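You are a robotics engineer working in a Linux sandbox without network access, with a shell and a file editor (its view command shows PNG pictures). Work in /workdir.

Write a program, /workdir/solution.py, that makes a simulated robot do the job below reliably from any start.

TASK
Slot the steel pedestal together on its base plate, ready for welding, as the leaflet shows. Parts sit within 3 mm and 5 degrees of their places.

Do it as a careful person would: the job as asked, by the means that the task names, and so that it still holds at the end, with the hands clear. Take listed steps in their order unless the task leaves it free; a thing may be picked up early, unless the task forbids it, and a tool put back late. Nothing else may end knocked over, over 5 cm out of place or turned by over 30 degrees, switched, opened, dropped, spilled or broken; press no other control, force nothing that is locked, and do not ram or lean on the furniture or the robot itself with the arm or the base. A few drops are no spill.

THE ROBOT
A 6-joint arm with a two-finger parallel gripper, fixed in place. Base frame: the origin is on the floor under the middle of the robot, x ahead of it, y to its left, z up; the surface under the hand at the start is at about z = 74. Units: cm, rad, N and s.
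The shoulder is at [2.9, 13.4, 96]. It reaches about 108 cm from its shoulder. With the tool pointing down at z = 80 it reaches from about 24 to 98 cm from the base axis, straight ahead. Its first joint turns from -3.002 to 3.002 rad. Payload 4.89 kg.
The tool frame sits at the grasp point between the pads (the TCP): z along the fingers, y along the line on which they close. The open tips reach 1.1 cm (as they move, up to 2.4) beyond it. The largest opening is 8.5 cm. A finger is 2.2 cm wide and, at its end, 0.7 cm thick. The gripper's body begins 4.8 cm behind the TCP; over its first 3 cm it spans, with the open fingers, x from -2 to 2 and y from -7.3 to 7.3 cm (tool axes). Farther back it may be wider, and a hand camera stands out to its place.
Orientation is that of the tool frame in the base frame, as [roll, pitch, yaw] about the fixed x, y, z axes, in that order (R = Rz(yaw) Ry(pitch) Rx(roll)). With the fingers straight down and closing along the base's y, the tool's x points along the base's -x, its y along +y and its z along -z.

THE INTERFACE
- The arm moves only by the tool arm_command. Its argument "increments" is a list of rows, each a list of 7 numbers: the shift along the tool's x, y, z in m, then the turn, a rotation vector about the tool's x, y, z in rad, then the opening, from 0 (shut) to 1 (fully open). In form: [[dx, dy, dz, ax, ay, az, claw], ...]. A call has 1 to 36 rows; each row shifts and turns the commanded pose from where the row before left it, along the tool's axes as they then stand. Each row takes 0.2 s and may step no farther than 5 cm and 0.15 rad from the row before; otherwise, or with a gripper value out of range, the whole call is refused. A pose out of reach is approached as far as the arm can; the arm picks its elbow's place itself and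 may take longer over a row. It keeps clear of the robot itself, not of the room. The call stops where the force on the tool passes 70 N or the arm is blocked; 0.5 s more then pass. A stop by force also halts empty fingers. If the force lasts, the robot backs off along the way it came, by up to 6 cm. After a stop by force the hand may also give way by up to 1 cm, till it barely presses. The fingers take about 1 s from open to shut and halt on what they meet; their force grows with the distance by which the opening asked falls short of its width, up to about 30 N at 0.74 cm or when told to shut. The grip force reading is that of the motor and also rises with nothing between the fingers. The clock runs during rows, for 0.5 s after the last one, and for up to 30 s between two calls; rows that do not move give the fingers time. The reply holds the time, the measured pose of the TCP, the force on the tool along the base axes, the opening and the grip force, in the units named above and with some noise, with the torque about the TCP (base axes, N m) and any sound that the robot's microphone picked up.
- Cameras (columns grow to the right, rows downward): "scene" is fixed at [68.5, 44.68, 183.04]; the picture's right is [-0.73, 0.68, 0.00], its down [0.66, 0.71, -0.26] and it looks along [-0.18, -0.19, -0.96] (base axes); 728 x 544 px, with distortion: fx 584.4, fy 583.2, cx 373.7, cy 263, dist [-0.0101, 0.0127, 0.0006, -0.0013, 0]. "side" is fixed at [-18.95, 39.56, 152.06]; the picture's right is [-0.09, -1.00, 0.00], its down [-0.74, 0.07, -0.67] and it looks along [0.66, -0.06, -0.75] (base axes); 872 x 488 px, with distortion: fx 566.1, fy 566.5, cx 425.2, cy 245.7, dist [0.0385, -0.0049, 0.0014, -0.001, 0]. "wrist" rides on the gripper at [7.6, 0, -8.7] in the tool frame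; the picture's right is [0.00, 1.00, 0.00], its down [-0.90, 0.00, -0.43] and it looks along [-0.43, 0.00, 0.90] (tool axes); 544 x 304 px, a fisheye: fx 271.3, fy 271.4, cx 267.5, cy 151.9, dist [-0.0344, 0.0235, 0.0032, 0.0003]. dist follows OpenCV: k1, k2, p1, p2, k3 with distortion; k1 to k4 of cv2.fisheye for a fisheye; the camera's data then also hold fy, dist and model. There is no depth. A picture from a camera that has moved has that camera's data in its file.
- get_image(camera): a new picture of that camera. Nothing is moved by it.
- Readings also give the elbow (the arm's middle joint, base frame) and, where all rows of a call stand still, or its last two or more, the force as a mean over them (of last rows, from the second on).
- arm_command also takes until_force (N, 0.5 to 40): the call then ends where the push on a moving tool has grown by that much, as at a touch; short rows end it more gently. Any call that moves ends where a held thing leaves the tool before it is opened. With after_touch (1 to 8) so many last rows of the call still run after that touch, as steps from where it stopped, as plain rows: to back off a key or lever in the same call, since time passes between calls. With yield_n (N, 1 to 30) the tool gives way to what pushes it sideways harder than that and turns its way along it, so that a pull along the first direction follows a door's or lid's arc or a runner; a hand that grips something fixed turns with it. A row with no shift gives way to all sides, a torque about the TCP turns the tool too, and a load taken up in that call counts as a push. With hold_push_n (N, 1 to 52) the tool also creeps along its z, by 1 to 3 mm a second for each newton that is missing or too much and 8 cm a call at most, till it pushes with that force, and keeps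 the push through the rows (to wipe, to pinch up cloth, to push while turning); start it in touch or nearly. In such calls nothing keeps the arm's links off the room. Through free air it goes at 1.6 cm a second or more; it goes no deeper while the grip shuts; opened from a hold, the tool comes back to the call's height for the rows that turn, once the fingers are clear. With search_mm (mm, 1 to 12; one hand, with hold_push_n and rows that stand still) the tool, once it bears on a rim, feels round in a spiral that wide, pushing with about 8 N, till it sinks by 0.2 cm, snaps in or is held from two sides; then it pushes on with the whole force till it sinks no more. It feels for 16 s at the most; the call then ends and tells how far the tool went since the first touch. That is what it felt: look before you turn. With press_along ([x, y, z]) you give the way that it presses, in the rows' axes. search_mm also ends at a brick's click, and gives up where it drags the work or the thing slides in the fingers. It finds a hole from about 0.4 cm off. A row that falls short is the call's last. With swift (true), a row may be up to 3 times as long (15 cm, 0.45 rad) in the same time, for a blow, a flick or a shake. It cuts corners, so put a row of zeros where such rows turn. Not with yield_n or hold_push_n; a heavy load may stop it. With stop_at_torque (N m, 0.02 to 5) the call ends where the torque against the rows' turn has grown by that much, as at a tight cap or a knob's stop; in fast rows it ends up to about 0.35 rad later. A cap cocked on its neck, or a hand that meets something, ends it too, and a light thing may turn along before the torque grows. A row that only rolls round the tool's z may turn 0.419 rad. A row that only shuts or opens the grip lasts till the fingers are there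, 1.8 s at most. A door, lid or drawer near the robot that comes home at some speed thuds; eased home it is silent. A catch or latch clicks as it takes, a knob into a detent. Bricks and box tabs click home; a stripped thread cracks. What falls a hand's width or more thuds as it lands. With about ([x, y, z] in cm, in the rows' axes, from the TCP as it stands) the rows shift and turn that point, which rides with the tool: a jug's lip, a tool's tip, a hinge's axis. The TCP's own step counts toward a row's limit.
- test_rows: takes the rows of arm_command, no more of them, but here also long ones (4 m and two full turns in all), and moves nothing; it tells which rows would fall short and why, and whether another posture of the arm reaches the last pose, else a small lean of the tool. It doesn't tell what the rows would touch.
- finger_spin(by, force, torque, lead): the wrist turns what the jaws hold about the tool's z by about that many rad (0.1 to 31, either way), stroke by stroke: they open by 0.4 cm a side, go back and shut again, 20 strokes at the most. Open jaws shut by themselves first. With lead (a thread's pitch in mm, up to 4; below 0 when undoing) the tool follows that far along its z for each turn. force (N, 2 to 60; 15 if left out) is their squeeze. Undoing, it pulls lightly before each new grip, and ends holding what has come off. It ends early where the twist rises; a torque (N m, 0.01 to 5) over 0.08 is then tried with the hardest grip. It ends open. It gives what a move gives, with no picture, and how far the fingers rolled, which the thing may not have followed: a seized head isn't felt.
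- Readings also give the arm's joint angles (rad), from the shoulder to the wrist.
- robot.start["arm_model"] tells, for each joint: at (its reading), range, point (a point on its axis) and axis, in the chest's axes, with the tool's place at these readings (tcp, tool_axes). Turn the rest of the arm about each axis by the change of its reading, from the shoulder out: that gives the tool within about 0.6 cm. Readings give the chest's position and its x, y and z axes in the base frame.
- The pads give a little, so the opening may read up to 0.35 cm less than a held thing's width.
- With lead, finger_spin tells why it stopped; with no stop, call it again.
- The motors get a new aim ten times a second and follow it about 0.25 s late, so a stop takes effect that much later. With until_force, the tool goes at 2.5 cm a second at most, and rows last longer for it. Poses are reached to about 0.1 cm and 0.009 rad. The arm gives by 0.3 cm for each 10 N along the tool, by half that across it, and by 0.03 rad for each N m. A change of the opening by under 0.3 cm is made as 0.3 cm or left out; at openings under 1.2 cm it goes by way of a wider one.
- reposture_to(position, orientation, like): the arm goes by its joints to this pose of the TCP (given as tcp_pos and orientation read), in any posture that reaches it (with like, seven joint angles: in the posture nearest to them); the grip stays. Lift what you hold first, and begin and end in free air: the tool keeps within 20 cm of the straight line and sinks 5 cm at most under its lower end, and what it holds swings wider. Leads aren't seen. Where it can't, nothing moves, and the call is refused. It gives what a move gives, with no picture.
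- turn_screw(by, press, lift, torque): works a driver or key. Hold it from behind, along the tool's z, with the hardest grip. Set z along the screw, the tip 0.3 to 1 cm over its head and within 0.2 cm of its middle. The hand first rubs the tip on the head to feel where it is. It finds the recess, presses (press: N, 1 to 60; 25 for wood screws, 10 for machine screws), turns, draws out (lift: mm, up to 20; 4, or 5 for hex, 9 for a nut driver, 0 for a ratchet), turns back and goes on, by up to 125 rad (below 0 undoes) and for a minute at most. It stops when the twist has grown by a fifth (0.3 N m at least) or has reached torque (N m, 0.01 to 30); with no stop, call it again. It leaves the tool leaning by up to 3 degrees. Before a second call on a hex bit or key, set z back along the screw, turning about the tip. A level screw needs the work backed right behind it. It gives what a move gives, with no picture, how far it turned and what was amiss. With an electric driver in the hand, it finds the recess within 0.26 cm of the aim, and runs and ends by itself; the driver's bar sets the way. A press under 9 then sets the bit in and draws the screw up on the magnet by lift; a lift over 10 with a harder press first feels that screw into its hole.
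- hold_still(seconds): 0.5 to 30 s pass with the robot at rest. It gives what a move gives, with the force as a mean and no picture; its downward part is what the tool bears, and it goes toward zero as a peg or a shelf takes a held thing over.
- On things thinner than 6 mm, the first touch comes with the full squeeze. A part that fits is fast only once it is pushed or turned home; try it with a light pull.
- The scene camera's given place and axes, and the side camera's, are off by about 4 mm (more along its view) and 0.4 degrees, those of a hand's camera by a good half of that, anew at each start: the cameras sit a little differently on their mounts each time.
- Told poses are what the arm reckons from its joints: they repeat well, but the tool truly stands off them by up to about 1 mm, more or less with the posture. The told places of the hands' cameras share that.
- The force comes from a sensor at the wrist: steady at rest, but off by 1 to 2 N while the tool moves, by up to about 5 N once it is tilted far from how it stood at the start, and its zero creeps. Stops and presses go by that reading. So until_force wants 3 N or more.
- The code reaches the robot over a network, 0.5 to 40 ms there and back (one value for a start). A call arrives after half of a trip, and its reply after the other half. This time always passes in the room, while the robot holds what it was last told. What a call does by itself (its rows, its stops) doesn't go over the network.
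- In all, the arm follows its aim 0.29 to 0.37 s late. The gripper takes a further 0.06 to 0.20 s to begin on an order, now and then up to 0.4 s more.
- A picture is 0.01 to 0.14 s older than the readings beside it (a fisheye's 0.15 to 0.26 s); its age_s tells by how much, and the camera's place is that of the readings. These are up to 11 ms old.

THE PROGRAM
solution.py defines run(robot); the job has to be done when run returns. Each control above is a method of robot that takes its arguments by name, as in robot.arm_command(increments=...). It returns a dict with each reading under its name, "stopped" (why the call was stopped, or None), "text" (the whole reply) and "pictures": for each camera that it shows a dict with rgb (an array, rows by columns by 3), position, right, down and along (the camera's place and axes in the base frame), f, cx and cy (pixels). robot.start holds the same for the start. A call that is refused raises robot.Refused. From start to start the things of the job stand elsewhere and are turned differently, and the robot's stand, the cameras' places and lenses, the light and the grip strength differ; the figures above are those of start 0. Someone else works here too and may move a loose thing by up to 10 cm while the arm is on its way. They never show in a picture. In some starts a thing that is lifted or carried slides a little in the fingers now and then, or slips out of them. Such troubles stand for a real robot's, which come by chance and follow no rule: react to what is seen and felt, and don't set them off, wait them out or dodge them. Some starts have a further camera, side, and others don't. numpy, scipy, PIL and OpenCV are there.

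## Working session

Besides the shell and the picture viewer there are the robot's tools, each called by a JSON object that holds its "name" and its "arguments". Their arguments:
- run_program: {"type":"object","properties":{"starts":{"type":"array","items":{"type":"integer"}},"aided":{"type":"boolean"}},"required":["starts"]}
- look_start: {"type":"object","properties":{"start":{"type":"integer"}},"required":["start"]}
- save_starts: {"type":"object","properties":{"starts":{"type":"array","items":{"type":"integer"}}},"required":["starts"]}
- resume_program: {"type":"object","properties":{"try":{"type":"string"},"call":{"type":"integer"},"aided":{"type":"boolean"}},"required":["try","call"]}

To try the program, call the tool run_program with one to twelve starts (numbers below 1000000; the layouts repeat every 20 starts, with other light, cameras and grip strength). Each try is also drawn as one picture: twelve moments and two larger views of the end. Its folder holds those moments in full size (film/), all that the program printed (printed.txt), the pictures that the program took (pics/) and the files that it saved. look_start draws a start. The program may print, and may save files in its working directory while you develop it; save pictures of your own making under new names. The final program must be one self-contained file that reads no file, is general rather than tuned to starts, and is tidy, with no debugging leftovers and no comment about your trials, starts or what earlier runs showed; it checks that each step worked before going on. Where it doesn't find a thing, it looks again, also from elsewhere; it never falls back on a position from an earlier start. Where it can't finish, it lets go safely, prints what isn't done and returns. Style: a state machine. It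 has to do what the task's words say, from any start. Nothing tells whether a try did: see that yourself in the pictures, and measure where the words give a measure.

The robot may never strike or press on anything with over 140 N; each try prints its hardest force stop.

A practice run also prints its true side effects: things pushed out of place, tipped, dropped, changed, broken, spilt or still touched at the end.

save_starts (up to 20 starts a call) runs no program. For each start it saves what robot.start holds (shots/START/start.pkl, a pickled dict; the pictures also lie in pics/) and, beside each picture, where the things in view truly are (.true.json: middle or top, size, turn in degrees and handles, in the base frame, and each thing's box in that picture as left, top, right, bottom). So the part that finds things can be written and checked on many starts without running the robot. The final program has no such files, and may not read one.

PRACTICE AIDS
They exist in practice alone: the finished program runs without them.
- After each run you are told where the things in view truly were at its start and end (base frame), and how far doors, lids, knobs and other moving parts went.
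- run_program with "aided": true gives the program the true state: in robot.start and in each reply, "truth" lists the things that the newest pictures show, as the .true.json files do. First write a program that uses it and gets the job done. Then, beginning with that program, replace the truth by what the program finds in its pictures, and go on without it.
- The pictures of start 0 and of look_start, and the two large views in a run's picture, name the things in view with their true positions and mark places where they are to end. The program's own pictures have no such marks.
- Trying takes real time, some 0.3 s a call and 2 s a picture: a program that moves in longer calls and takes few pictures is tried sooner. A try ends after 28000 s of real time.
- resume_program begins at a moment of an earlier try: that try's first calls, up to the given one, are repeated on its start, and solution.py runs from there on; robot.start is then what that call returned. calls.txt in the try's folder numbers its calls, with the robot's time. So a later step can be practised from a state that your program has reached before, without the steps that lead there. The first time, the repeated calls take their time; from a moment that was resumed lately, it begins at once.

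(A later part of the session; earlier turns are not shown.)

```bash
cd /workdir && ls runs && ls runs/010_start2 && cat runs/010_start3/full.txt | cut -c1-190 | head -330
```

```text
002_start7
003_start7
004_start7
005_start7
006_start7
007_start7
008_start7
009_start0
009_start1
010_start10
010_start11
010_start12
010_start13
010_start14
010_start2
010_start3
010_start4
010_start5
010_start6
010_start8
010_start9
calls.txt
film
film.png
full.txt
log.pkl
pics
printed.txt
solution.py
== survey  call 0 t=0.0 w=8.53
     find_fixture ([46.5, 42.5, 0.0], [-45.0, 0.0, 0.0], 0.84)
   [3] pic wrist tcp [-0.06, -7.99, 36.01] 
   [4] pic scene tcp [-0.06, -7.99, 36.01] 
   [5] pic side tcp [-0.06, -7.99, 36.01] 
     find_leaflet ([-2.2, 18.6, 0.0], [5.0, 0.0, 0.0], 0.65)
== calibrate  call 5 t=9.1 w=8.53
   [7] pic wrist tcp [-0.06, -4.46, 17.46] 
     fit_edges ([-0.549, -0.277, 1.164, -0.002, -0.0, -0.0, 0.0, 0.0, 0.0, 0.0], 0.84)
     fit_edges ([-0.651, -0.206, 1.126, -0.001, -0.0, -0.0, 0.0, 0.0, 0.0, 0.0], 0.91)
   [9] pic wrist tcp [-3.83, -0.23, 14.77] 
   [11] pic wrist tcp [-1.22, -0.23, 9.4] 
   [13] pic wrist tcp [-13.68, -1.63, 11.19] 
   [15] pic wrist tcp [12.31, -1.7, 11.18] 
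   [17] pic wrist tcp [2.36, -0.72, 14.8] 
   [19] pic wrist tcp [-0.1, -0.31, 9.36] 
   [21] pic wrist tcp [-0.66, -0.4, 8.47] 
   BIAS [0.043, -0.077, 0.0]
   [24] t=42.0 ['until_force'] at [-0.64, -0.22, 3.4] F [0.0, 0.5, 0.5] M [-0.04, -0.02, 0.02] w 0.0 | r 17: F
     fit_edges ([-0.665, 0.025, 1.03, -0.001, -0.162, 0.126, 0.175, 0.002, 0.005, -0.001], 0.95)
== choose  call 25 t=42.9 w=0.0
== approach long web call 25 t=42.9 w=0.0
   [27] pic wrist tcp [-27.98, 1.93, 15.53] TRUE-exp [-0.19, 0.07, -0.03] at [-28.19, 2.07, 3.67] yaw -45.0 tilt 0
     fit_edges ([0.026, 0.021, 0.0, -0.003, 0.0, 0.0], 0.89)
   [29] pic wrist tcp [-28.0, 1.96, 10.12] TRUE-exp [-0.21, 0.05, -0.03] at [-28.19, 2.07, 3.67] yaw -45.0 tilt 0
     fit_edges ([-0.009, -0.008, 0.0, -0.002, -0.0, 0.0], 0.88)
== grasp long web call 29 t=49.3 w=2.0
   [34] t=56.1 ['until_force'] at [-27.97, 1.99, 5.59] F [-0.3, 0.1, -0.2] M [-0.01, -0.04, 0.01] w 2.0 | None
   [36] pic wrist tcp [-27.97, 1.99, 5.59] TRUE-exp [-0.13, 0.02, -0.03] at [-28.12, 2.0, 3.67] yaw -45.0 tilt 0
     fit_edges ([-0.013, 0.007, 0.0, 0.0, -0.0, 0.0], 0.84)
== carry long web call 37 t=59.3 w=0.39
   [39] pic wrist tcp [0.06, 1.99, 8.57] TRUE-exp [-0.15, 0.05, -0.01] at [-0.11, 2.03, 6.67] yaw -45.0 tilt 0
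     fit_edges ([-0.037, 0.04, -0.0, 0.0, -0.0, 0.0], 0.81)
== insert long web call 39 t=62.6 w=0.39
   [41] t=66.6 ['until_force'] at [0.04, 2.02, 5.19] F [-0.1, 0.2, -2.3] M [-0.02, -0.01, 0.01] w 0.39 | r 9: F
   [42] pic wrist tcp [0.04, 2.02, 5.19] TRUE-exp [-0.21, 0.09, -0.03] at [-0.19, 2.1, 3.27] yaw -45.0 tilt 0
     fit_edges ([0.006, 0.036, -0.0, 0.0, -0.0, 0.0], 0.78)
== release long web call 42 t=66.6 w=0.39
== inspect long web call 44 t=69.4 w=1.4
   [46] pic wrist tcp [0.04, 2.0, 15.47] TRUE-exp [-0.21, 0.09, -0.03] at [-0.19, 2.1, 3.27] yaw -45.0 tilt 0
== choose long web call 46 t=71.1 w=1.4
== approach long web call 46 t=71.1 w=1.4
   [48] pic wrist tcp [-28.0, 6.93, 15.47] TRUE-exp [-0.19, 0.02, -0.03] at [-28.19, 7.02, 3.67] yaw -45.0 tilt 0
     fit_edges ([-0.0, 0.05, -0.0, 0.002, 0.0, -0.0], 0.89)
   [50] pic wrist tcp [-28.0, 6.96, 10.11] TRUE-exp [-0.19, -0.03, -0.03] at [-28.19, 7.02, 3.67] yaw -45.0 tilt 0
     fit_edges ([0.006, -0.027, 0.0, 0.0, -0.0, -0.0], 0.88)
== grasp long web call 50 t=76.0 w=2.0
   [55] t=82.8 ['until_force'] at [-28.01, 7.0, 5.6] F [-0.1, 0.4, -0.5] M [-0.06, -0.01, 0.02] w 2.0 | None
   [57] pic wrist tcp [-28.01, 7.0, 5.59] TRUE-exp [-0.2, 0.02, -0.03] at [-28.19, 7.02, 3.67] yaw -45.0 tilt 0
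     fit_edges ([-0.021, 0.007, 0.001, -0.0, -0.0, -0.0], 0.88)
== carry long web call 58 t=86.0 w=0.39
   [60] pic wrist tcp [-0.01, -2.02, 8.58] TRUE-exp [-0.2, 0.01, -0.02] at [-0.18, -2.0, 6.67] yaw -45.0 tilt 0
     fit_edges ([0.003, 0.035, 0.0, 0.0, -0.0, 0.0], 0.83)
== insert long web call 60 t=89.5 w=0.39
   [62] t=93.5 ['until_force'] at [-0.01, -2.01, 5.17] F [-0.6, 0.2, -2.7] M [-0.03, -0.08, 0.02] w 0.39 | r 9: F
   [63] pic wrist tcp [-0.01, -2.01, 5.17] TRUE-exp [-0.12, 0.07, -0.01] at [-0.11, -1.93, 3.27] yaw -45.0 tilt 0
     fit_edges ([-0.026, 0.031, 0.0, 0.0, -0.0, 0.0], 0.74)
== release long web call 63 t=93.5 w=0.39
== inspect long web call 65 t=96.2 w=1.4
   [67] pic wrist tcp [0.03, -2.0, 15.53] TRUE-exp [-0.12, 0.07, -0.01] at [-0.11, -1.93, 3.27] yaw -45.0 tilt 0
== choose long web call 67 t=97.9 w=1.4
== approach cross rib call 67 t=97.9 w=1.4
   [69] pic wrist tcp [24.53, -3.0, 15.5] TRUE-exp [-0.14, 0.1, -0.03] at [24.36, -2.9, 2.87] yaw -45.0 tilt 0
     fit_edges ([-0.003, 0.029, 0.0, 0.002, -0.0, 0.0], 1.0)
   [71] pic wrist tcp [24.53, -2.93, 9.07] TRUE-exp [-0.14, 0.07, -0.03] at [24.36, -2.9, 2.87] yaw -45.0 tilt 0
     fit_edges ([0.009, 0.002, 0.0, 0.001, -0.0, 0.0], 0.9)
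== grasp cross rib call 71 t=102.5 w=2.0
   [73] t=106.0 ['until_force'] at [24.53, -2.92, 4.61] F [-0.6, 0.3, -0.1] M [-0.04, -0.08, 0.02] w 2.0 | None
   [75] pic wrist tcp [24.53, -2.95, 4.6] TRUE-exp [-0.22, 0.12, -0.03] at [24.28, -2.83, 2.87] yaw -45.0 tilt 0
     fit_edges ([0.0, 0.047, -0.0, 0.0, 0.0, -0.0], 0.97)
== carry cross rib call 76 t=109.5 w=0.39
   [78] pic wrist tcp [0.05, 0.04, 12.75] TRUE-exp [-0.16, 0.03, -0.08] at [-0.11, 0.05, 10.97] yaw 45.0 tilt 0
     fit_edges ([-0.045, 0.023, 0.0, -0.0, -0.0, 0.0], 0.92)
== insert cross rib call 78 t=113.8 w=0.39
   [81] t=119.3 ['until_force'] at [0.02, 0.62, 8.13] F [0.1, 1.1, -1.4] M [-0.15, 0.01, 0.02] w 0.39 | None
   [86] t=127.3 ['until_force'] at [0.04, 0.01, 5.18] F [0.7, 1.1, 0.0] M [-0.14, 0.05, 0.01] w 0.39 | r 14: F
   [87] pic wrist tcp [0.04, 0.01, 5.18] TRUE-exp [-0.22, -0.01, -0.01] at [-0.18, -0.02, 3.47] yaw 45.0 tilt 0
     fit_edges ([-0.018, -0.02, 0.0, -0.0, -0.0, 0.0], 1.0)
== release cross rib call 87 t=127.3 w=0.39
== inspect cross rib call 89 t=130.1 w=1.4
   [91] pic wrist tcp [0.04, -0.04, 15.48] TRUE-exp [-0.22, -0.01, -0.01] at [-0.18, -0.02, 3.47] yaw 45.0 tilt 0
== choose cross rib call 91 t=131.8 w=1.4
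== approach cross rib call 91 t=131.8 w=1.4
   [93] pic wrist tcp [24.44, 2.01, 15.45] TRUE-exp [-0.15, 0.05, -0.03] at [24.35, 2.05, 2.87] yaw -45.0 tilt 0
     fit_edges ([0.019, 0.033, 0.0, 0.004, -0.0, -0.0], 1.0)
   [95] pic wrist tcp [24.56, 2.1, 9.1] TRUE-exp [-0.17, 0.01, -0.03] at [24.35, 2.05, 2.87] yaw -45.0 tilt 0
     fit_edges ([-0.002, -0.005, 0.0, 0.004, -0.0, -0.0], 0.89)
== grasp cross rib call 95 t=137.5 w=2.0
   [100] t=144.3 ['until_force'] at [24.5, 2.06, 4.68] F [-0.4, 0.3, -0.4] M [-0.04, -0.06, 0.02] w 2.0 | None
   [102] pic wrist tcp [24.5, 2.06, 4.67] TRUE-exp [-0.24, 0.06, -0.03] at [24.28, 2.12, 2.87] yaw -45.0 tilt 0
     fit_edges ([-0.011, 0.043, -0.0, 0.0, 0.0, -0.0], 0.97)
== carry cross rib call 103 t=147.5 w=0.39
   [105] pic wrist tcp [-5.56, -0.18, 12.81] TRUE-exp [-0.14, -0.01, -0.07] at [-5.7, -0.17, 10.97] yaw 45.0 tilt 0
     fit_edges ([0.003, 0.003, -0.0, -0.0, 0.0, 0.0], 0.97)
== insert cross rib call 105 t=151.8 w=0.39
   [107] t=156.3 ['until_force'] at [-5.52, 0.6, 8.25] F [-0.1, 1.0, -1.3] M [-0.15, -0.02, 0.02] w 0.39 | None
   [110] t=162.0 ['until_force'] at [-5.49, -0.02, 5.28] F [-0.1, 0.6, -0.1] M [-0.09, -0.01, 0.01] w 0.39 | r 14: F
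   [111] pic wrist tcp [-5.49, -0.02, 5.28] TRUE-exp [-0.21, -0.03, -0.04] at [-5.7, -0.03, 3.47] yaw 45.0 tilt 0
     fit_edges ([-0.056, -0.008, -0.0, -0.0, 0.0, 0.0], 0.97)
== release cross rib call 111 t=162.0 w=0.39
== inspect cross rib call 113 t=164.7 w=1.4
   [115] pic wrist tcp [-5.52, -0.07, 15.53] TRUE-exp [-0.21, -0.03, -0.04] at [-5.7, -0.03, 3.47] yaw 45.0 tilt 0
== choose cross rib call 115 t=166.4 w=1.4
== approach cross rib call 115 t=166.4 w=1.4
   [117] pic wrist tcp [24.53, 6.9, 15.46] TRUE-exp [-0.22, 0.07, -0.03] at [24.28, 7.07, 2.87] yaw -45.0 tilt 0
     fit_edges ([-0.03, -0.017, 0.0, 0.001, -0.0, -0.0], 1.0)
   [119] pic wrist tcp [24.51, 6.88, 9.03] TRUE-exp [-0.19, 0.08, -0.03] at [24.28, 7.07, 2.87] yaw -45.0 tilt 0
     fit_edges ([0.022, 0.023, 0.0, 0.001, -0.0, -0.0], 0.92)
== grasp cross rib call 119 t=172.2 w=2.0
   [124] t=179.0 ['until_force'] at [24.56, 6.97, 4.62] F [0.1, 0.8, 0.2] M [-0.11, 0.01, 0.02] w 2.0 | None
   [126] pic wrist tcp [24.55, 6.98, 4.62] TRUE-exp [-0.21, 0.09, -0.03] at [24.28, 7.07, 2.87] yaw -45.0 tilt 0
     fit_edges ([-0.003, 0.026, -0.0, 0.0, 0.0, -0.0], 0.97)
== carry cross rib call 127 t=182.5 w=0.39
   [129] pic wrist tcp [5.55, 0.05, 12.79] TRUE-exp [-0.15, 0.06, -0.1] at [5.4, 0.05, 10.97] yaw 45.0 tilt 1
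     fit_edges ([-0.03, -0.001, -0.0, -0.0, 0.0, -0.0], 1.0)
== insert cross rib call 129 t=186.8 w=0.39
   [131] t=191.2 ['until_force'] at [5.52, 0.68, 8.38] F [-1.1, 0.2, 2.1] M [-0.03, -0.09, 0.0] w 0.39 | None
   [133] t=195.9 ['until_force'] at [5.52, 0.1, 5.24] F [-0.2, 1.1, 0.6] M [-0.18, 0.01, 0.0] w 0.39 | r 14: F
   [134] pic wrist tcp [5.52, 0.1, 5.24] TRUE-exp [-0.19, 0.08, -0.05] at [5.33, 0.12, 3.47] yaw 45.0 tilt 0
     fit_edges ([0.009, -0.005, -0.0, -0.0, 0.0, 0.0], 0.94)
== release cross rib call 134 t=195.9 w=0.39
== inspect cross rib call 136 t=198.6 w=1.4
   [138] pic wrist tcp [5.52, 0.02, 15.48] TRUE-exp [-0.19, 0.08, -0.05] at [5.33, 0.12, 3.47] yaw 45.0 tilt 0
== choose cross rib call 138 t=200.3 w=1.4
== approach end plate call 138 t=200.3 w=1.4
   [140] pic wrist tcp [-22.98, -5.13, 15.46] TRUE-exp [-0.16, 0.08, -0.08] at [-23.16, -4.92, 3.37] yaw -45.0 tilt 0
     fit_edges ([0.023, 0.028, 0.0, 0.0, -0.0, 0.0], 1.0)
   [142] pic wrist tcp [-23.0, -5.0, 10.06] TRUE-exp [-0.18, 0.05, -0.08] at [-23.16, -4.92, 3.37] yaw -45.0 tilt 0
     fit_edges ([-0.027, -0.007, -0.0, 0.001, 0.0, 0.0], 0.96)
== grasp end plate call 142 t=206.0 w=2.0
   [144] t=209.5 ['until_force'] at [-22.98, -5.06, 5.58] F [-0.3, 0.8, -0.1] M [-0.11, -0.03, 0.01] w 2.0 | None
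   [146] pic wrist tcp [-22.97, -5.05, 5.58] TRUE-exp [-0.17, -0.01, -0.08] at [-23.16, -5.06, 3.37] yaw -45.0 tilt 0
     fit_edges ([-0.02, -0.0, 0.0, 0.0, -0.0, -0.0], 0.92)
== carry end plate call 147 t=212.7 w=0.39
   [149] pic wrist tcp [7.79, 0.09, 12.73] TRUE-exp [-0.19, 0.06, -0.03] at [7.59, 0.12, 10.57] yaw 45.0 tilt 0
     fit_edges ([0.046, -0.031, 0.0, 0.0, -0.0, -0.0], 0.89)
== insert end plate call 149 t=216.8 w=0.39
   [154] t=225.8 ['until_force'] at [8.2, 0.05, 6.77] F [-0.1, 0.6, -1.3] M [-0.08, -0.02, 0.01] w 0.39 | None
   [157] t=230.3 ['until_force'] at [7.77, 0.01, 5.18] F [0.0, 1.1, 0.5] M [-0.12, 0.05, 0.02] w 0.39 | r 8: F
   [158] pic wrist tcp [7.77, 0.01, 5.18] TRUE-exp [-0.11, 0.07, -0.08] at [7.67, 0.05, 2.97] yaw 45.0 tilt 0
     fit_edges ([0.016, -0.013, -0.0, 0.0, 0.0, 0.0], 0.97)
== release end plate call 158 t=230.3 w=0.39
== inspect end plate call 160 t=233.2 w=1.4
   [162] pic wrist tcp [7.82, 0.01, 15.48] TRUE-exp [-0.11, 0.07, -0.08] at [7.67, 0.05, 2.97] yaw 45.0 tilt 0
== choose end plate call 162 t=234.9 w=1.4
== approach end plate call 162 t=234.9 w=1.4
   [164] pic wrist tcp [-33.01, -5.12, 15.48] TRUE-exp [-0.13, -0.0, -0.08] at [-33.13, -5.0, 3.37] yaw -45.0 tilt 0
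     fit_edges ([-0.017, 0.011, 0.0, -0.001, -0.0, 0.0], 1.0)
   [166] pic wrist tcp [-32.99, -5.08, 10.09] TRUE-exp [-0.11, -0.01, -0.08] at [-33.13, -5.0, 3.37] yaw -45.0 tilt 0
     fit_edges ([0.038, 0.017, 0.0, -0.002, -0.0, 0.0], 1.0)
== grasp end plate call 166 t=240.6 w=2.0
   [168] t=244.1 ['until_force'] at [-32.91, -4.99, 5.62] F [-0.4, 0.3, -0.2] M [-0.05, -0.06, 0.02] w 2.0 | None
   [170] pic wrist tcp [-32.9, -5.0, 5.61] TRUE-exp [-0.16, -0.01, -0.08] at [-33.13, -5.0, 3.37] yaw -45.0 tilt 0
     fit_edges ([-0.049, 0.03, -0.0, 0.0, -0.0, -0.0], 0.94)
== carry end plate call 171 t=247.3 w=0.39
   [173] pic wrist tcp [-7.74, 0.08, 12.83] TRUE-exp [-0.14, 0.03, -0.1] at [-7.89, 0.04, 10.57] yaw 45.0 tilt 0
     fit_edges ([-0.006, -0.026, -0.0, -0.0, 0.0, -0.0], 0.97)
== insert end plate call 173 t=251.4 w=0.39
   [176] t=258.2 ['until_force'] at [-8.2, 0.12, 6.89] F [-0.5, 0.8, -0.9] M [-0.11, -0.06, 0.0] w 0.39 | None
   [179] t=262.8 ['until_force'] at [-7.77, 0.06, 5.22] F [-0.4, 0.7, 0.0] M [-0.08, -0.07, 0.03] w 0.39 | r 8: F
   [180] pic wrist tcp [-7.77, 0.06, 5.22] TRUE-exp [-0.19, -0.02, -0.09] at [-7.96, -0.03, 2.97] yaw 45.0 tilt 0
     fit_edges ([-0.017, 0.014, -0.0, -0.0, 0.0, -0.0], 1.0)
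== release end plate call 180 t=262.8 w=0.39
== inspect end plate call 182 t=265.4 w=1.4
   [184] pic wrist tcp [-7.76, 0.02, 15.46] TRUE-exp [-0.19, -0.02, -0.09] at [-7.96, -0.03, 2.97] yaw 45.0 tilt 0
== choose end plate call 184 t=267.1 w=1.4
== approach top plate call 184 t=267.1 w=1.4
   [186] pic wrist tcp [31.15, -10.87, 15.49] TRUE-exp [-0.19, 0.04, -0.08] at [29.31, -10.96, 2.57] yaw -45.0 tilt 0
     fit_edges ([-0.009, -0.023, 0.0, 0.0, -0.0, -0.0], 0.98)
   [188] pic wrist tcp [31.16, -11.02, 8.3] TRUE-exp [-0.18, 0.06, -0.08] at [29.31, -10.96, 2.57] yaw -45.0 tilt 0
     fit_edges ([-0.029, 0.013, -0.0, -0.0, 0.0, 0.0], 0.95)
== grasp top plate call 188 t=273.4 w=7.2
   [192] t=279.1 ['until_force'] at [31.07, -11.03, 3.75] F [-0.6, 0.8, -0.2] M [-0.11, -0.08, 0.01] w 7.2 | None
   [194] pic wrist tcp [31.07, -11.03, 3.75] TRUE-exp [-0.15, 0.07, 0.02] at [29.31, -10.96, 2.67] yaw -45.0 tilt 0
     fit_edges ([0.029, 0.021, 0.034, 0.002, 0.002, -0.001], 0.98)
== carry top plate call 195 t=283.1 w=5.59
   [197] pic wrist tcp [1.68, 0.26, 10.18] TRUE-exp [-0.19, 0.06, -0.01] at [-0.11, 0.33, 9.07] yaw -45.0 tilt 0
     fit_edges ([0.041, 0.013, 0.008, 0.002, -0.001, -0.002], 0.91)
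== insert top plate call 197 t=286.8 w=5.59
   [201] t=292.6 ['until_force'] at [1.6, 0.04, 7.37] F [0.2, 0.9, -2.8] M [-0.18, -0.02, 0.01] w 5.59 | r 7: F
   [202] pic wrist tcp [1.6, 0.04, 7.37] TRUE-exp [-0.17, 0.07, 0.0] at [-0.18, 0.12, 6.27] yaw -45.0 tilt 0
     fit_edges ([0.013, 0.02, -0.003, 0.002, 0.001, -0.0], 0.71)
== release top plate call 202 t=292.6 w=5.59
== inspect top plate call 204 t=295.2 w=6.68
   [206] pic wrist tcp [1.58, -0.03, 15.5] TRUE-exp [-0.1, 0.0, -0.1] at [-0.11, 0.05, 6.17] yaw -45.0 tilt 0
== choose top plate call 206 t=296.7 w=6.68
== scan  call 206 t=296.7 w=6.68
   [208] pic wrist tcp [4.99, -3.08, 31.97] 
   [209] pic scene tcp [4.99, -3.08, 31.97] 
   [210] pic side tcp [4.99, -3.08, 31.97] 
   [212] pic wrist tcp [39.99, -3.08, 32.05] 
   [213] pic scene tcp [39.99, -3.08, 32.05] 
   [214] pic side tcp [39.99, -3.08, 32.05] 
== choose  call 214 t=304.4 w=8.53
== approach wide bush call 214 t=304.4 w=8.53
   [216] pic wrist tcp [50.28, 15.1, 15.49] TRUE-exp [-1.3, 0.39, -0.03] at [49.02, 15.71, 1.17] yaw 125.0 tilt 0
     fit_edges ([49.209, 15.578, 2.45, 1.208], 1.0)
     fit_edges ([49.208, 15.579, 2.45, 1.206], 1.0)
   [218] pic wrist tcp [49.15, 15.29, 7.92] TRUE-exp [-0.19, 0.14, -0.03] at [49.02, 15.71, 1.17] yaw 125.0 tilt 0
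     fit_edges ([49.199, 15.563, 2.493, 1.205], 0.92)
     fit_edges ([49.2, 15.56, 2.498, 1.204], 0.92)
== grasp wide bush call 218 t=310.9 w=4.16
   [222] t=316.6 ['until_force'] at [49.24, 15.46, 3.44] F [-0.4, 1.0, -0.7] M [-0.14, -0.07, -0.02] w 4.16 | None
   [224] pic wrist tcp [49.24, 15.46, 3.45] TRUE-exp [-0.15, 0.08, 0.03] at [49.09, 15.64, 1.27] yaw 125.0 tilt 0
     fit_edges ([0.041, 0.289, -0.246, 0.0, 0.0, -0.0], 0.56)
== carry wide bush call 225 t=319.9 w=2.47
   [227] pic wrist tcp [-2.74, -0.07, 12.42] TRUE-exp [-0.13, 0.07, -0.04] at [-2.87, 0.11, 10.17] yaw 125.0 tilt 0
     fit_edges ([0.043, 0.031, -0.045, -0.0, -0.0, 0.0], 0.61)
== insert wide bush call 227 t=324.6 w=2.47
   [229] t=328.6 ['until_force'] at [-2.73, -0.02, 9.04] F [-0.5, 0.4, -0.1] M [-0.11, -0.03, -0.02] w 2.47 | r 9: F
   [230] pic wrist tcp [-2.73, -0.02, 9.04] TRUE-exp [-0.14, 0.03, 0.04] at [-2.87, 0.11, 6.87] yaw 125.0 tilt 0
     fit_edges ([-0.003, -0.011, -0.018, 0.0, -0.0, 0.0], 0.78)
== release wide bush call 230 t=328.6 w=2.47
== inspect wide bush call 232 t=331.4 w=3.48
   [234] pic wrist tcp [-2.75, -0.09, 15.48] TRUE-exp [-0.14, 0.03, -0.06] at [-2.87, 0.11, 6.77] yaw 125.0 tilt 0
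== choose wide bush call 234 t=332.9 w=3.48
== approach wide bush call 234 t=332.9 w=3.48
   [236] pic wrist tcp [12.27, -11.49, 15.52] TRUE-exp [-0.36, 0.04, -0.03] at [11.92, -11.4, 1.17] yaw 55.0 tilt 0
     fit_edges ([12.137, -11.47, 2.45, 1.205], 1.0)
     fit_edges ([12.137, -11.47, 2.45, 1.204], 1.0)
   [238] pic wrist tcp [12.13, -11.51, 7.82] TRUE-exp [-0.22, 0.07, -0.03] at [11.92, -11.4, 1.17] yaw 55.0 tilt 0
     fit_edges ([12.133, -11.427, 2.292, 1.225], 0.99)
     fit_edges ([12.133, -11.43, 2.3, 1.223], 0.99)
== grasp wide bush call 238 t=337.3 w=4.08
   [241] t=342.0 ['until_force'] at [12.12, -11.4, 3.16] F [-0.4, 1.2, 0.1] M [-0.17, -0.07, 0.01] w 4.08 | None
   [243] pic wrist tcp [12.12, -11.42, 3.16] TRUE-exp [-0.13, -0.04, 0.23] at [11.99, -11.47, 1.27] yaw 55.0 tilt 0
     fit_edges ([-0.003, 0.021, 0.056, -0.0, 0.0, 0.0], 0.75)
== carry wide bush call 244 t=345.5 w=2.47
   [246] pic wrist tcp [2.77, 0.02, 12.33] TRUE-exp [-0.19, 0.04, 0.16] at [2.57, 0.05, 10.37] yaw 55.0 tilt 0
     fit_edges ([-0.003, 0.0, 0.062, -0.0, -0.0, 0.0], 0.61)
== insert wide bush call 246 t=348.2 w=2.47
   [248] t=352.3 ['until_force'] at [2.78, 0.03, 8.87] F [-0.5, 0.4, 0.5] M [-0.1, -0.08, 0.0] w 2.47 | r 9: F
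   [249] pic wrist tcp [2.78, 0.03, 8.87] TRUE-exp [-0.21, 0.03, 0.22] at [2.57, 0.05, 6.97] yaw 55.0 tilt 0
     fit_edges ([-0.038, 0.063, -0.031, 0.0, -0.0, 0.0], 0.69)
== release wide bush call 249 t=352.3 w=2.47
== inspect wide bush call 251 t=355.2 w=3.48
   [253] pic wrist tcp [2.79, 0.05, 15.5] TRUE-exp [-0.21, 0.03, 0.02] at [2.57, 0.05, 6.77] yaw 55.0 tilt 0
== choose wide bush call 253 t=356.7 w=3.48
== approach lifting lug call 253 t=356.7 w=3.48
   [255] pic wrist tcp [-23.95, -11.5, 15.6] TRUE-exp [-0.22, -0.0, -0.03] at [-24.22, -11.5, 2.77] yaw -45.0 tilt 0
     fit_edges ([0.212, 0.023, 0.0, -0.0, 0.0, -0.0], 1.0)
   [257] pic wrist tcp [-23.72, -11.51, 8.63] TRUE-exp [-0.43, -0.02, -0.03] at [-24.22, -11.5, 2.77] yaw -45.0 tilt 0
     fit_edges ([-0.022, -0.002, -0.0, -0.0, -0.0, -0.0], 0.91)
== grasp lifting lug call 257 t=362.5 w=2.0
   [262] t=369.3 ['until_force'] at [-23.75, -11.51, 4.11] F [-0.6, 1.0, 0.0] M [-0.13, -0.09, 0.01] w 2.0 | None
   [264] pic wrist tcp [-23.75, -11.51, 4.1] TRUE-exp [-0.33, 0.08, -0.03] at [-24.14, -11.43, 2.77] yaw -45.0 tilt 0
     fit_edges ([-0.023, 0.041, -0.0, 0.0, 0.0, -0.0], 0.75)
== carry lifting lug call 265 t=372.6 w=0.39
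   [267] pic wrist tcp [7.08, 0.08, 12.12] TRUE-exp [-0.12, -0.1, -0.05] at [6.96, -0.09, 10.77] yaw 45.0 tilt 0
     fit_edges ([-0.122, 0.006, -0.0, -0.0, -0.0, 0.0], 0.56)
== insert lifting lug call 267 t=376.9 w=0.39
   [270] t=381.1 ['until_force'] at [7.01, 0.1, 9.71] F [-0.1, 0.5, 0.9] M [-0.06, -0.03, 0.02] w 0.39 | r 6: F
   [271] t=398.4 ['hold_push_n', 'search_mm', 'press_along'] at [7.01, 0.15, 9.2] F [-0.1, 1.6, 6.9] M [-0.12, 0.05, -0.02] w 0.39 | None
   [272] t=399.6 ['until_force'] at [7.02, 0.15, 9.2] F [0.0, 0.9, 0.3] M [-0.07, -0.04, 0.0] w 0.39 | r 2: F
   [273] pic wrist tcp [7.02, 0.15, 9.2] TRUE-exp [-0.13, -0.1, -0.03] at [6.89, -0.02, 7.87] yaw 45.0 tilt 0
     fit_edges ([-0.097, 0.026, -0.0, -0.0, -0.0, 0.0], 0.75)
== release lifting lug call 273 t=399.6 w=0.39
== inspect lifting lug call 275 t=402.3 w=1.4
   [277] pic wrist tcp [7.02, 0.13, 15.51] TRUE-exp [-0.2, -0.17, -0.03] at [6.82, -0.09, 7.87] yaw 45.0 tilt 0
== choose lifting lug call 277 t=403.8 w=1.4
== approach lifting lug call 277 t=403.8 w=1.4
   [279] pic wrist tcp [-31.99, -11.61, 15.59] TRUE-exp [-0.13, -0.01, -0.03] at [-32.13, -11.51, 2.77] yaw -45.0 tilt 0
     fit_edges ([0.277, 0.036, 0.0, -0.0, 0.0, 0.0], 1.0)
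   [281] pic wrist tcp [-31.73, -11.54, 8.68] TRUE-exp [-0.41, -0.04, -0.03] at [-32.13, -11.51, 2.77] yaw -45.0 tilt 0
     fit_edges ([-0.006, -0.005, -0.0, -0.0, -0.0, -0.0], 0.94)
== grasp lifting lug call 281 t=409.5 w=2.0
   [284] t=414.1 ['until_force'] at [-31.77, -11.45, 4.1] F [0.0, 1.1, 0.0] M [-0.15, -0.01, 0.01] w 2.0 | None
   [286] pic wrist tcp [-31.77, -11.45, 4.1] TRUE-exp [-0.48, 0.01, -0.03] at [-32.21, -11.44, 2.77] yaw -45.0 tilt 0
     fit_edges ([0.169, 0.015, 0.0, -0.0, 0.0, -0.0], 0.88)
== carry lifting lug call 287 t=417.3 w=0.39
   [289] pic wrist tcp [-7.01, 0.01, 12.12] TRUE-exp [-0.17, -0.29, -0.05] at [-7.18, -0.24, 10.77] yaw 45.0 tilt 0
     fit_edges ([-0.202, -0.006, -0.0, -0.0, -0.0, 0.0], 0.62)
== insert lifting lug call 289 t=421.6 w=0.39
   [292] t=425.8 ['until_force'] at [-7.02, -0.03, 9.69] F [-0.3, 0.6, 0.2] M [-0.08, -0.01, 0.02] w 0.39 | r 6: F
   [293] t=443.1 ['hold_push_n', 'search_mm', 'press_along'] at [-6.99, 0.18, 9.19] F [0.6, -0.9, 9.5] M [-0.18, -0.04, 0.07] w 0.39 | None
   [294] t=444.3 ['until_force'] at [-7.02, 0.16, 9.2] F [1.7, -0.2, 0.2] M [-0.11, 0.0, 0.04] w 0.39 | r 2: F
   [295] pic wrist tcp [-7.02, 0.16, 9.2] TRUE-exp [-0.17, -0.3, -0.03] at [-7.18, -0.1, 7.87] yaw 45.0 tilt 0
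     fit_edges ([-0.19, -0.007, -0.0, -0.0, 0.0, -0.0], 0.69)
== release lifting lug call 295 t=444.3 w=0.39
== inspect lifting lug call 297 t=447.0 w=1.4
   [299] pic wrist tcp [-7.09, 0.1, 15.41] TRUE-exp [-0.17, -0.3, -0.03] at [-7.18, -0.1, 7.87] yaw 45.0 tilt 0
== choose lifting lug call 299 t=448.5 w=1.4
== approach corner boss call 299 t=448.5 w=1.4
   [301] pic wrist tcp [45.84, -11.95, 15.47] TRUE-exp [-1.15, 0.24, -0.03] at [44.73, -11.8, 1.17] yaw 110.0 tilt 0
     fit_edges ([44.863, -11.864, 2.45, 0.954], 1.0)
     fit_edges ([44.863, -11.864, 2.45, 0.952], 1.0)
   [303] pic wrist tcp [44.83, -11.81, 7.88] TRUE-exp [-0.13, 0.07, -0.03] at [44.73, -11.8, 1.17] yaw 110.0 tilt 0
     fit_edges ([44.856, -11.817, 2.351, 0.958], 0.96)
     fit_edges ([44.856, -11.817, 2.351, 0.957], 0.96)
== grasp corner boss call 303 t=455.9 w=3.59
   [307] t=461.9 ['until_force'] at [44.81, -11.81, 3.35] F [0.0, 0.6, -0.2] M [-0.07, -0.01, 0.02] w 3.59 | None
   [309] pic wrist tcp [44.8, -11.81, 3.35] TRUE-exp [-0.18, 0.06, 0.17] at [44.66, -11.73, 1.27] yaw 110.0 tilt 0
     fit_edges ([0.014, 0.02, -0.007, -0.0, -0.0, 0.0], 0.61)
== carry corner boss call 310 t=465.1 w=2.0
   [312] pic wrist tcp [-10.22, 5.25, 6.92] TRUE-exp [-0.19, -0.02, 0.1] at [-10.44, 5.27, 4.77] yaw -161.0 tilt 0
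     fit_edges ([0.061, -0.001, -0.085, -0.0, -0.0, -0.0], 0.61)
== insert corner boss call 312 t=470.5 w=2.0
   [317] t=477.6 ['until_force'] at [-10.29, 5.18, 3.46] F [-1.0, 0.1, 4.2] M [-0.15, 0.01, 0.02] w 2.0 | None
   [318] pic wrist tcp [-10.29, 5.18, 3.46] TRUE-exp [-0.19, -0.02, 0.06] at [-10.51, 5.2, 1.27] yaw -161.0 tilt 0
     fit_edges ([0.045, 0.105, -0.078, -0.0, 0.0, -0.0], 0.47)
== release corner boss call 318 t=477.6 w=2.0
== inspect corner boss call 320 t=480.9 w=2.96
   [322] pic wrist tcp [-10.29, 5.16, 15.51] TRUE-exp [-0.19, -0.02, 0.06] at [-10.51, 5.2, 1.27] yaw -161.0 tilt 0
== choose corner boss call 322 t=482.6 w=2.96
== approach corner boss call 322 t=482.6 w=2.96
   [324] pic wrist tcp [41.29, 17.73, 15.54] TRUE-exp [-1.21, 0.41, -0.03] at [40.11, 18.25, 1.17] yaw 75.0 tilt 0
     fit_edges ([40.29, 18.083, 2.45, 0.961], 1.0)
     fit_edges ([40.29, 18.083, 2.45, 0.96], 1.0)
   [326] pic wrist tcp [40.29, 18.09, 8.09] TRUE-exp [-0.18, 0.17, -0.03] at [40.11, 18.25, 1.17] yaw 75.0 tilt 0
     fit_edges ([40.268, 18.092, 2.561, 0.962], 0.85)
     fit_edges ([40.268, 18.09, 2.563, 0.96], 0.85)
== grasp corner boss call 326 t=488.8 w=3.56
   [331] t=495.7 ['until_force'] at [40.31, 18.07, 3.59] F [-0.5, 1.0, -0.2] M [-0.13, -0.06, 0.01] w 3.56 | None
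   [333] pic wrist tcp [40.31, 18.07, 3.59] TRUE-exp [-0.11, 0.12, -0.04] at [40.18, 18.18, 1.27] yaw 75.0 tilt 1
     fit_edges ([0.015, 0.081, -0.15, -0.0, 0.0, -0.0], 0.56)
== carry corner boss call 334 t=498.9 w=2.0
   [336] pic wrist tcp [10.36, 5.23, 7.05] TRUE-exp [-0.14, 0.07, -0.1] at [10.21, 5.29, 4.67] yaw 105.0 tilt 1
     fit_edges ([0.196, 0.146, -0.346, -0.0, 0.0, -0.0], 0.53)
== insert corner boss call 336 t=503.1 w=2.0
   [338] t=506.9 ['until_force'] at [10.33, 5.18, 3.71] F [-0.5, 0.7, 0.4] M [-0.1, -0.03, 0.0] w 2.0 | r 9: F
   [339] pic wrist tcp [10.33, 5.18, 3.71] TRUE-exp [-0.1, 0.12, -0.06] at [10.21, 5.29, 1.37] yaw 105.0 tilt 1
     fit_edges ([0.069, 0.137, -0.127, -0.0, 0.0, -0.0], 0.42)
== release corner boss call 339 t=506.9 w=2.0
== inspect corner boss call 341 t=509.6 w=2.96
   [343] pic wrist tcp [10.35, 5.19, 15.51] TRUE-exp [-0.1, 0.12, -0.16] at [10.21, 5.29, 1.27] yaw 105.0 tilt 0
== choose corner boss call 343 t=511.3 w=2.96
== approach corner boss call 343 t=511.3 w=2.96
   [345] pic wrist tcp [36.99, 17.2, 15.51] TRUE-exp [-1.28, 0.44, -0.03] at [35.72, 17.68, 1.17] yaw 40.0 tilt 0
     fit_edges ([35.947, 17.551, 2.45, 0.958], 1.0)
     fit_edges ([35.947, 17.55, 2.45, 0.956], 1.0)
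```

View /workdir/start0/pics/000_scene.png

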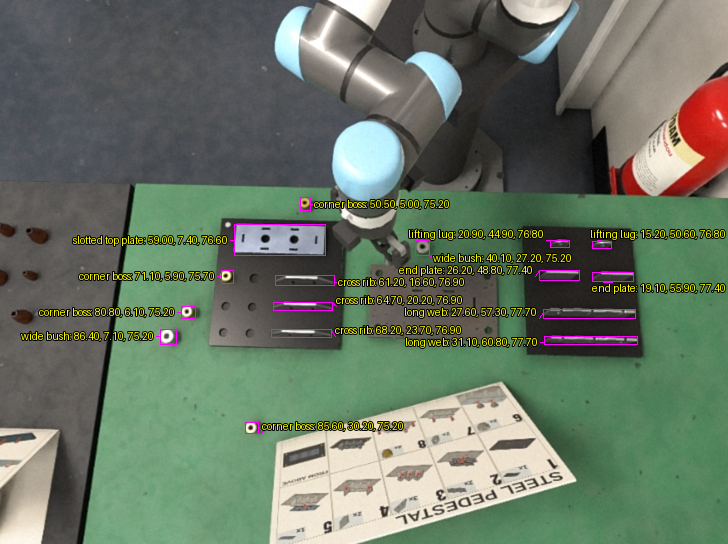

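```bash
cd /workdir && for s in 2 3 4 5 6 8 9 10 11 12 13 14; do echo "--- $s"; grep -E "find_leaflet|find_fixture|BIAS" runs/010_start$s/full.txt | tr '\n' ' '; echo; awk '/== calibrate/{f=1} /== choose/{f=0} f' runs/010_start$s/full.txt | grep fit_edges | tail -1; grep -E "^trouble|^END|not done" runs/010_start$s/full.txt | cut -c1-200; grep -cE "search_mm|SWEEP" runs/010_start$s/full.txt; done
```

```text
--- 2
     find_fixture ([46.0, 36.0, 0.0], [-45.0, 0.0, 0.0], 0.92)      find_leaflet ([2.6, 21.8, 0.0], [8.0, 0.0, 0.0], 0.64)    BIAS [-0.031, -0.055, 0.0] 
     fit_edges ([-0.073, -0.057, 1.01, 0.001, -0.153, 0.29, 0.239, 0.003, 0.004, 0.001], 0.95)
trouble: stopped in row 11: the held thing left the tool; the commanded pose is now the measured one
not done: corner boss
END real 730 s; calls 447 left ['corner boss']
3
--- 3
     find_fixture ([46.5, 42.5, 0.0], [-45.0, 0.0, 0.0], 0.84)      find_leaflet ([-2.2, 18.6, 0.0], [5.0, 0.0, 0.0], 0.65)    BIAS [0.043, -0.077, 0.0] 
     fit_edges ([-0.665, 0.025, 1.03, -0.001, -0.162, 0.126, 0.175, 0.002, 0.005, -0.001], 0.95)
END real 633 s; calls 383 left []
3
--- 4
     find_fixture ([46.5, 49.5, 0.0], [-45.0, 0.0, 0.0], 0.9)      find_leaflet ([-12.6, 12.6, 0.0], [-6.0, 0.0, 0.0], 0.72)    BIAS [0.103, -0.003, 0.0] 
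     fit_edges ([-0.797, 0.262, 1.05, -0.001, 0.033, 0.186, 0.17, -0.004, 0.002, 0.002], 0.96)
END real 1139 s; calls 626 left []
24
--- 5
     find_fixture ([53.0, 35.5, 0.0], [-45.0, 0.0, 0.0], 0.91)      find_leaflet ([2.2, 21.0, 0.0], [-13.0, 0.0, 0.0], 0.69)    BIAS [0.011, -0.091, 0.0] 
     fit_edges ([-0.341, 0.354, 1.03, 0.001, -0.115, -0.075, -0.244, -0.002, 0.002, -0.001], 0.96)
END real 615 s; calls 392 left []
5
--- 6
     find_fixture ([45.0, 35.5, 0.0], [-45.0, 0.0, 0.0], 0.83)      find_leaflet ([-13.8, 20.6, 0.0], [-17.0, 0.0, 0.0], 0.39)    BIAS [-0.025, 0.099, 0.0] 
     fit_edges ([0.191, 1.137, 1.03, -0.001, -0.048, -0.114, -0.168, 0.002, 0.006, 0.002], 0.96)
END real 842 s; calls 401 left []
9
--- 8
     find_fixture ([41.5, 46.5, 0.0], [-45.0, 0.0, 0.0], 0.79)      find_leaflet ([-10.2, 13.4, 0.0], [5.0, 0.0, 0.0], 0.54)    BIAS [-0.077, 0.032, 0.0] 
     fit_edges ([0.462, 0.859, 1.04, -0.0, 0.046, 0.212, -0.011, -0.003, 0.004, -0.003], 0.94)
END real 691 s; calls 391 left []
5
--- 9
     find_fixture ([56.5, 46.5, 0.0], [-45.0, 0.0, 0.0], 0.87)      find_leaflet ([-7.0, 14.6, 0.0], [-10.0, 0.0, 0.0], 0.69)    BIAS [-0.087, -0.042, 0.0] 
     fit_edges ([-0.115, 0.105, 1.05, -0.0, 0.064, 0.175, -0.067, -0.001, -0.002, -0.002], 0.96)
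END real 570 s; calls 380 left []
2
--- 10
     find_fixture ([35.0, 46.5, 0.0], [-45.0, 0.0, 0.0], 0.93)      find_leaflet ([6.6, 19.0, 0.0], [13.0, 0.0, 0.0], 0.76)    BIAS [-0.082, 0.023, 0.0] 
     fit_edges ([0.033, 0.341, 1.0, -0.0, 0.201, 0.182, 0.181, 0.002, 0.002, -0.002], 0.96)
END real 610 s; calls 394 left []
5
--- 11
     find_fixture ([50.0, 40.0, 0.0], [-45.0, 0.0, 0.0], 0.91)      find_leaflet ([-7.4, 15.8, 0.0], [-19.0, 0.0, 0.0], 0.68)    BIAS [-0.078, 0.006, 0.0] 
     fit_edges ([-0.136, -0.69, 1.02, 0.0, 0.219, -0.103, -0.068, 0.003, 0.0, -0.0], 0.97)
END real 1211 s; calls 617 left []
26
--- 12
     find_fixture ([42.5, 40.0, 0.0], [-45.0, 0.0, 0.0], 0.73)      find_leaflet ([12.2, 19.4, 0.0], [0.0, 0.0, 0.0], 0.65)    BIAS [0.054, -0.044, 0.0] 
     fit_edges ([0.293, -0.342, 1.02, 0.001, 0.04, -0.212, -0.282, 0.001, -0.001, -0.0], 0.97)
trouble: stopped in row 6: the held thing left the tool; the commanded pose is now the measured one
END real 1038 s; calls 465 left []
20
--- 13
     find_fixture ([46.0, 35.5, 0.0], [-45.0, 0.0, 0.0], 0.9)      find_leaflet ([-1.8, 19.8, 0.0], [19.0, 0.0, 0.0], 0.64)    BIAS [-0.008, -0.079, 0.0] 
     fit_edges ([-0.376, 0.318, 1.01, -0.001, 0.31, 0.091, 0.179, -0.003, 0.002, -0.003], 0.95)
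END real 633 s; calls 399 left []
4
--- 14
     find_fixture ([46.0, 50.5, 0.0], [-45.0, 0.0, 0.0], 0.91)      find_leaflet ([8.6, 18.2, 0.0], [-3.0, 0.0, 0.0], 0.72)    BIAS [-0.104, 0.02, 0.0] 
     fit_edges ([0.102, -0.325, 1.03, 0.001, -0.012, -0.032, 0.145, -0.003, -0.001, -0.001], 0.96)
END real 625 s; calls 388 left []
2
```

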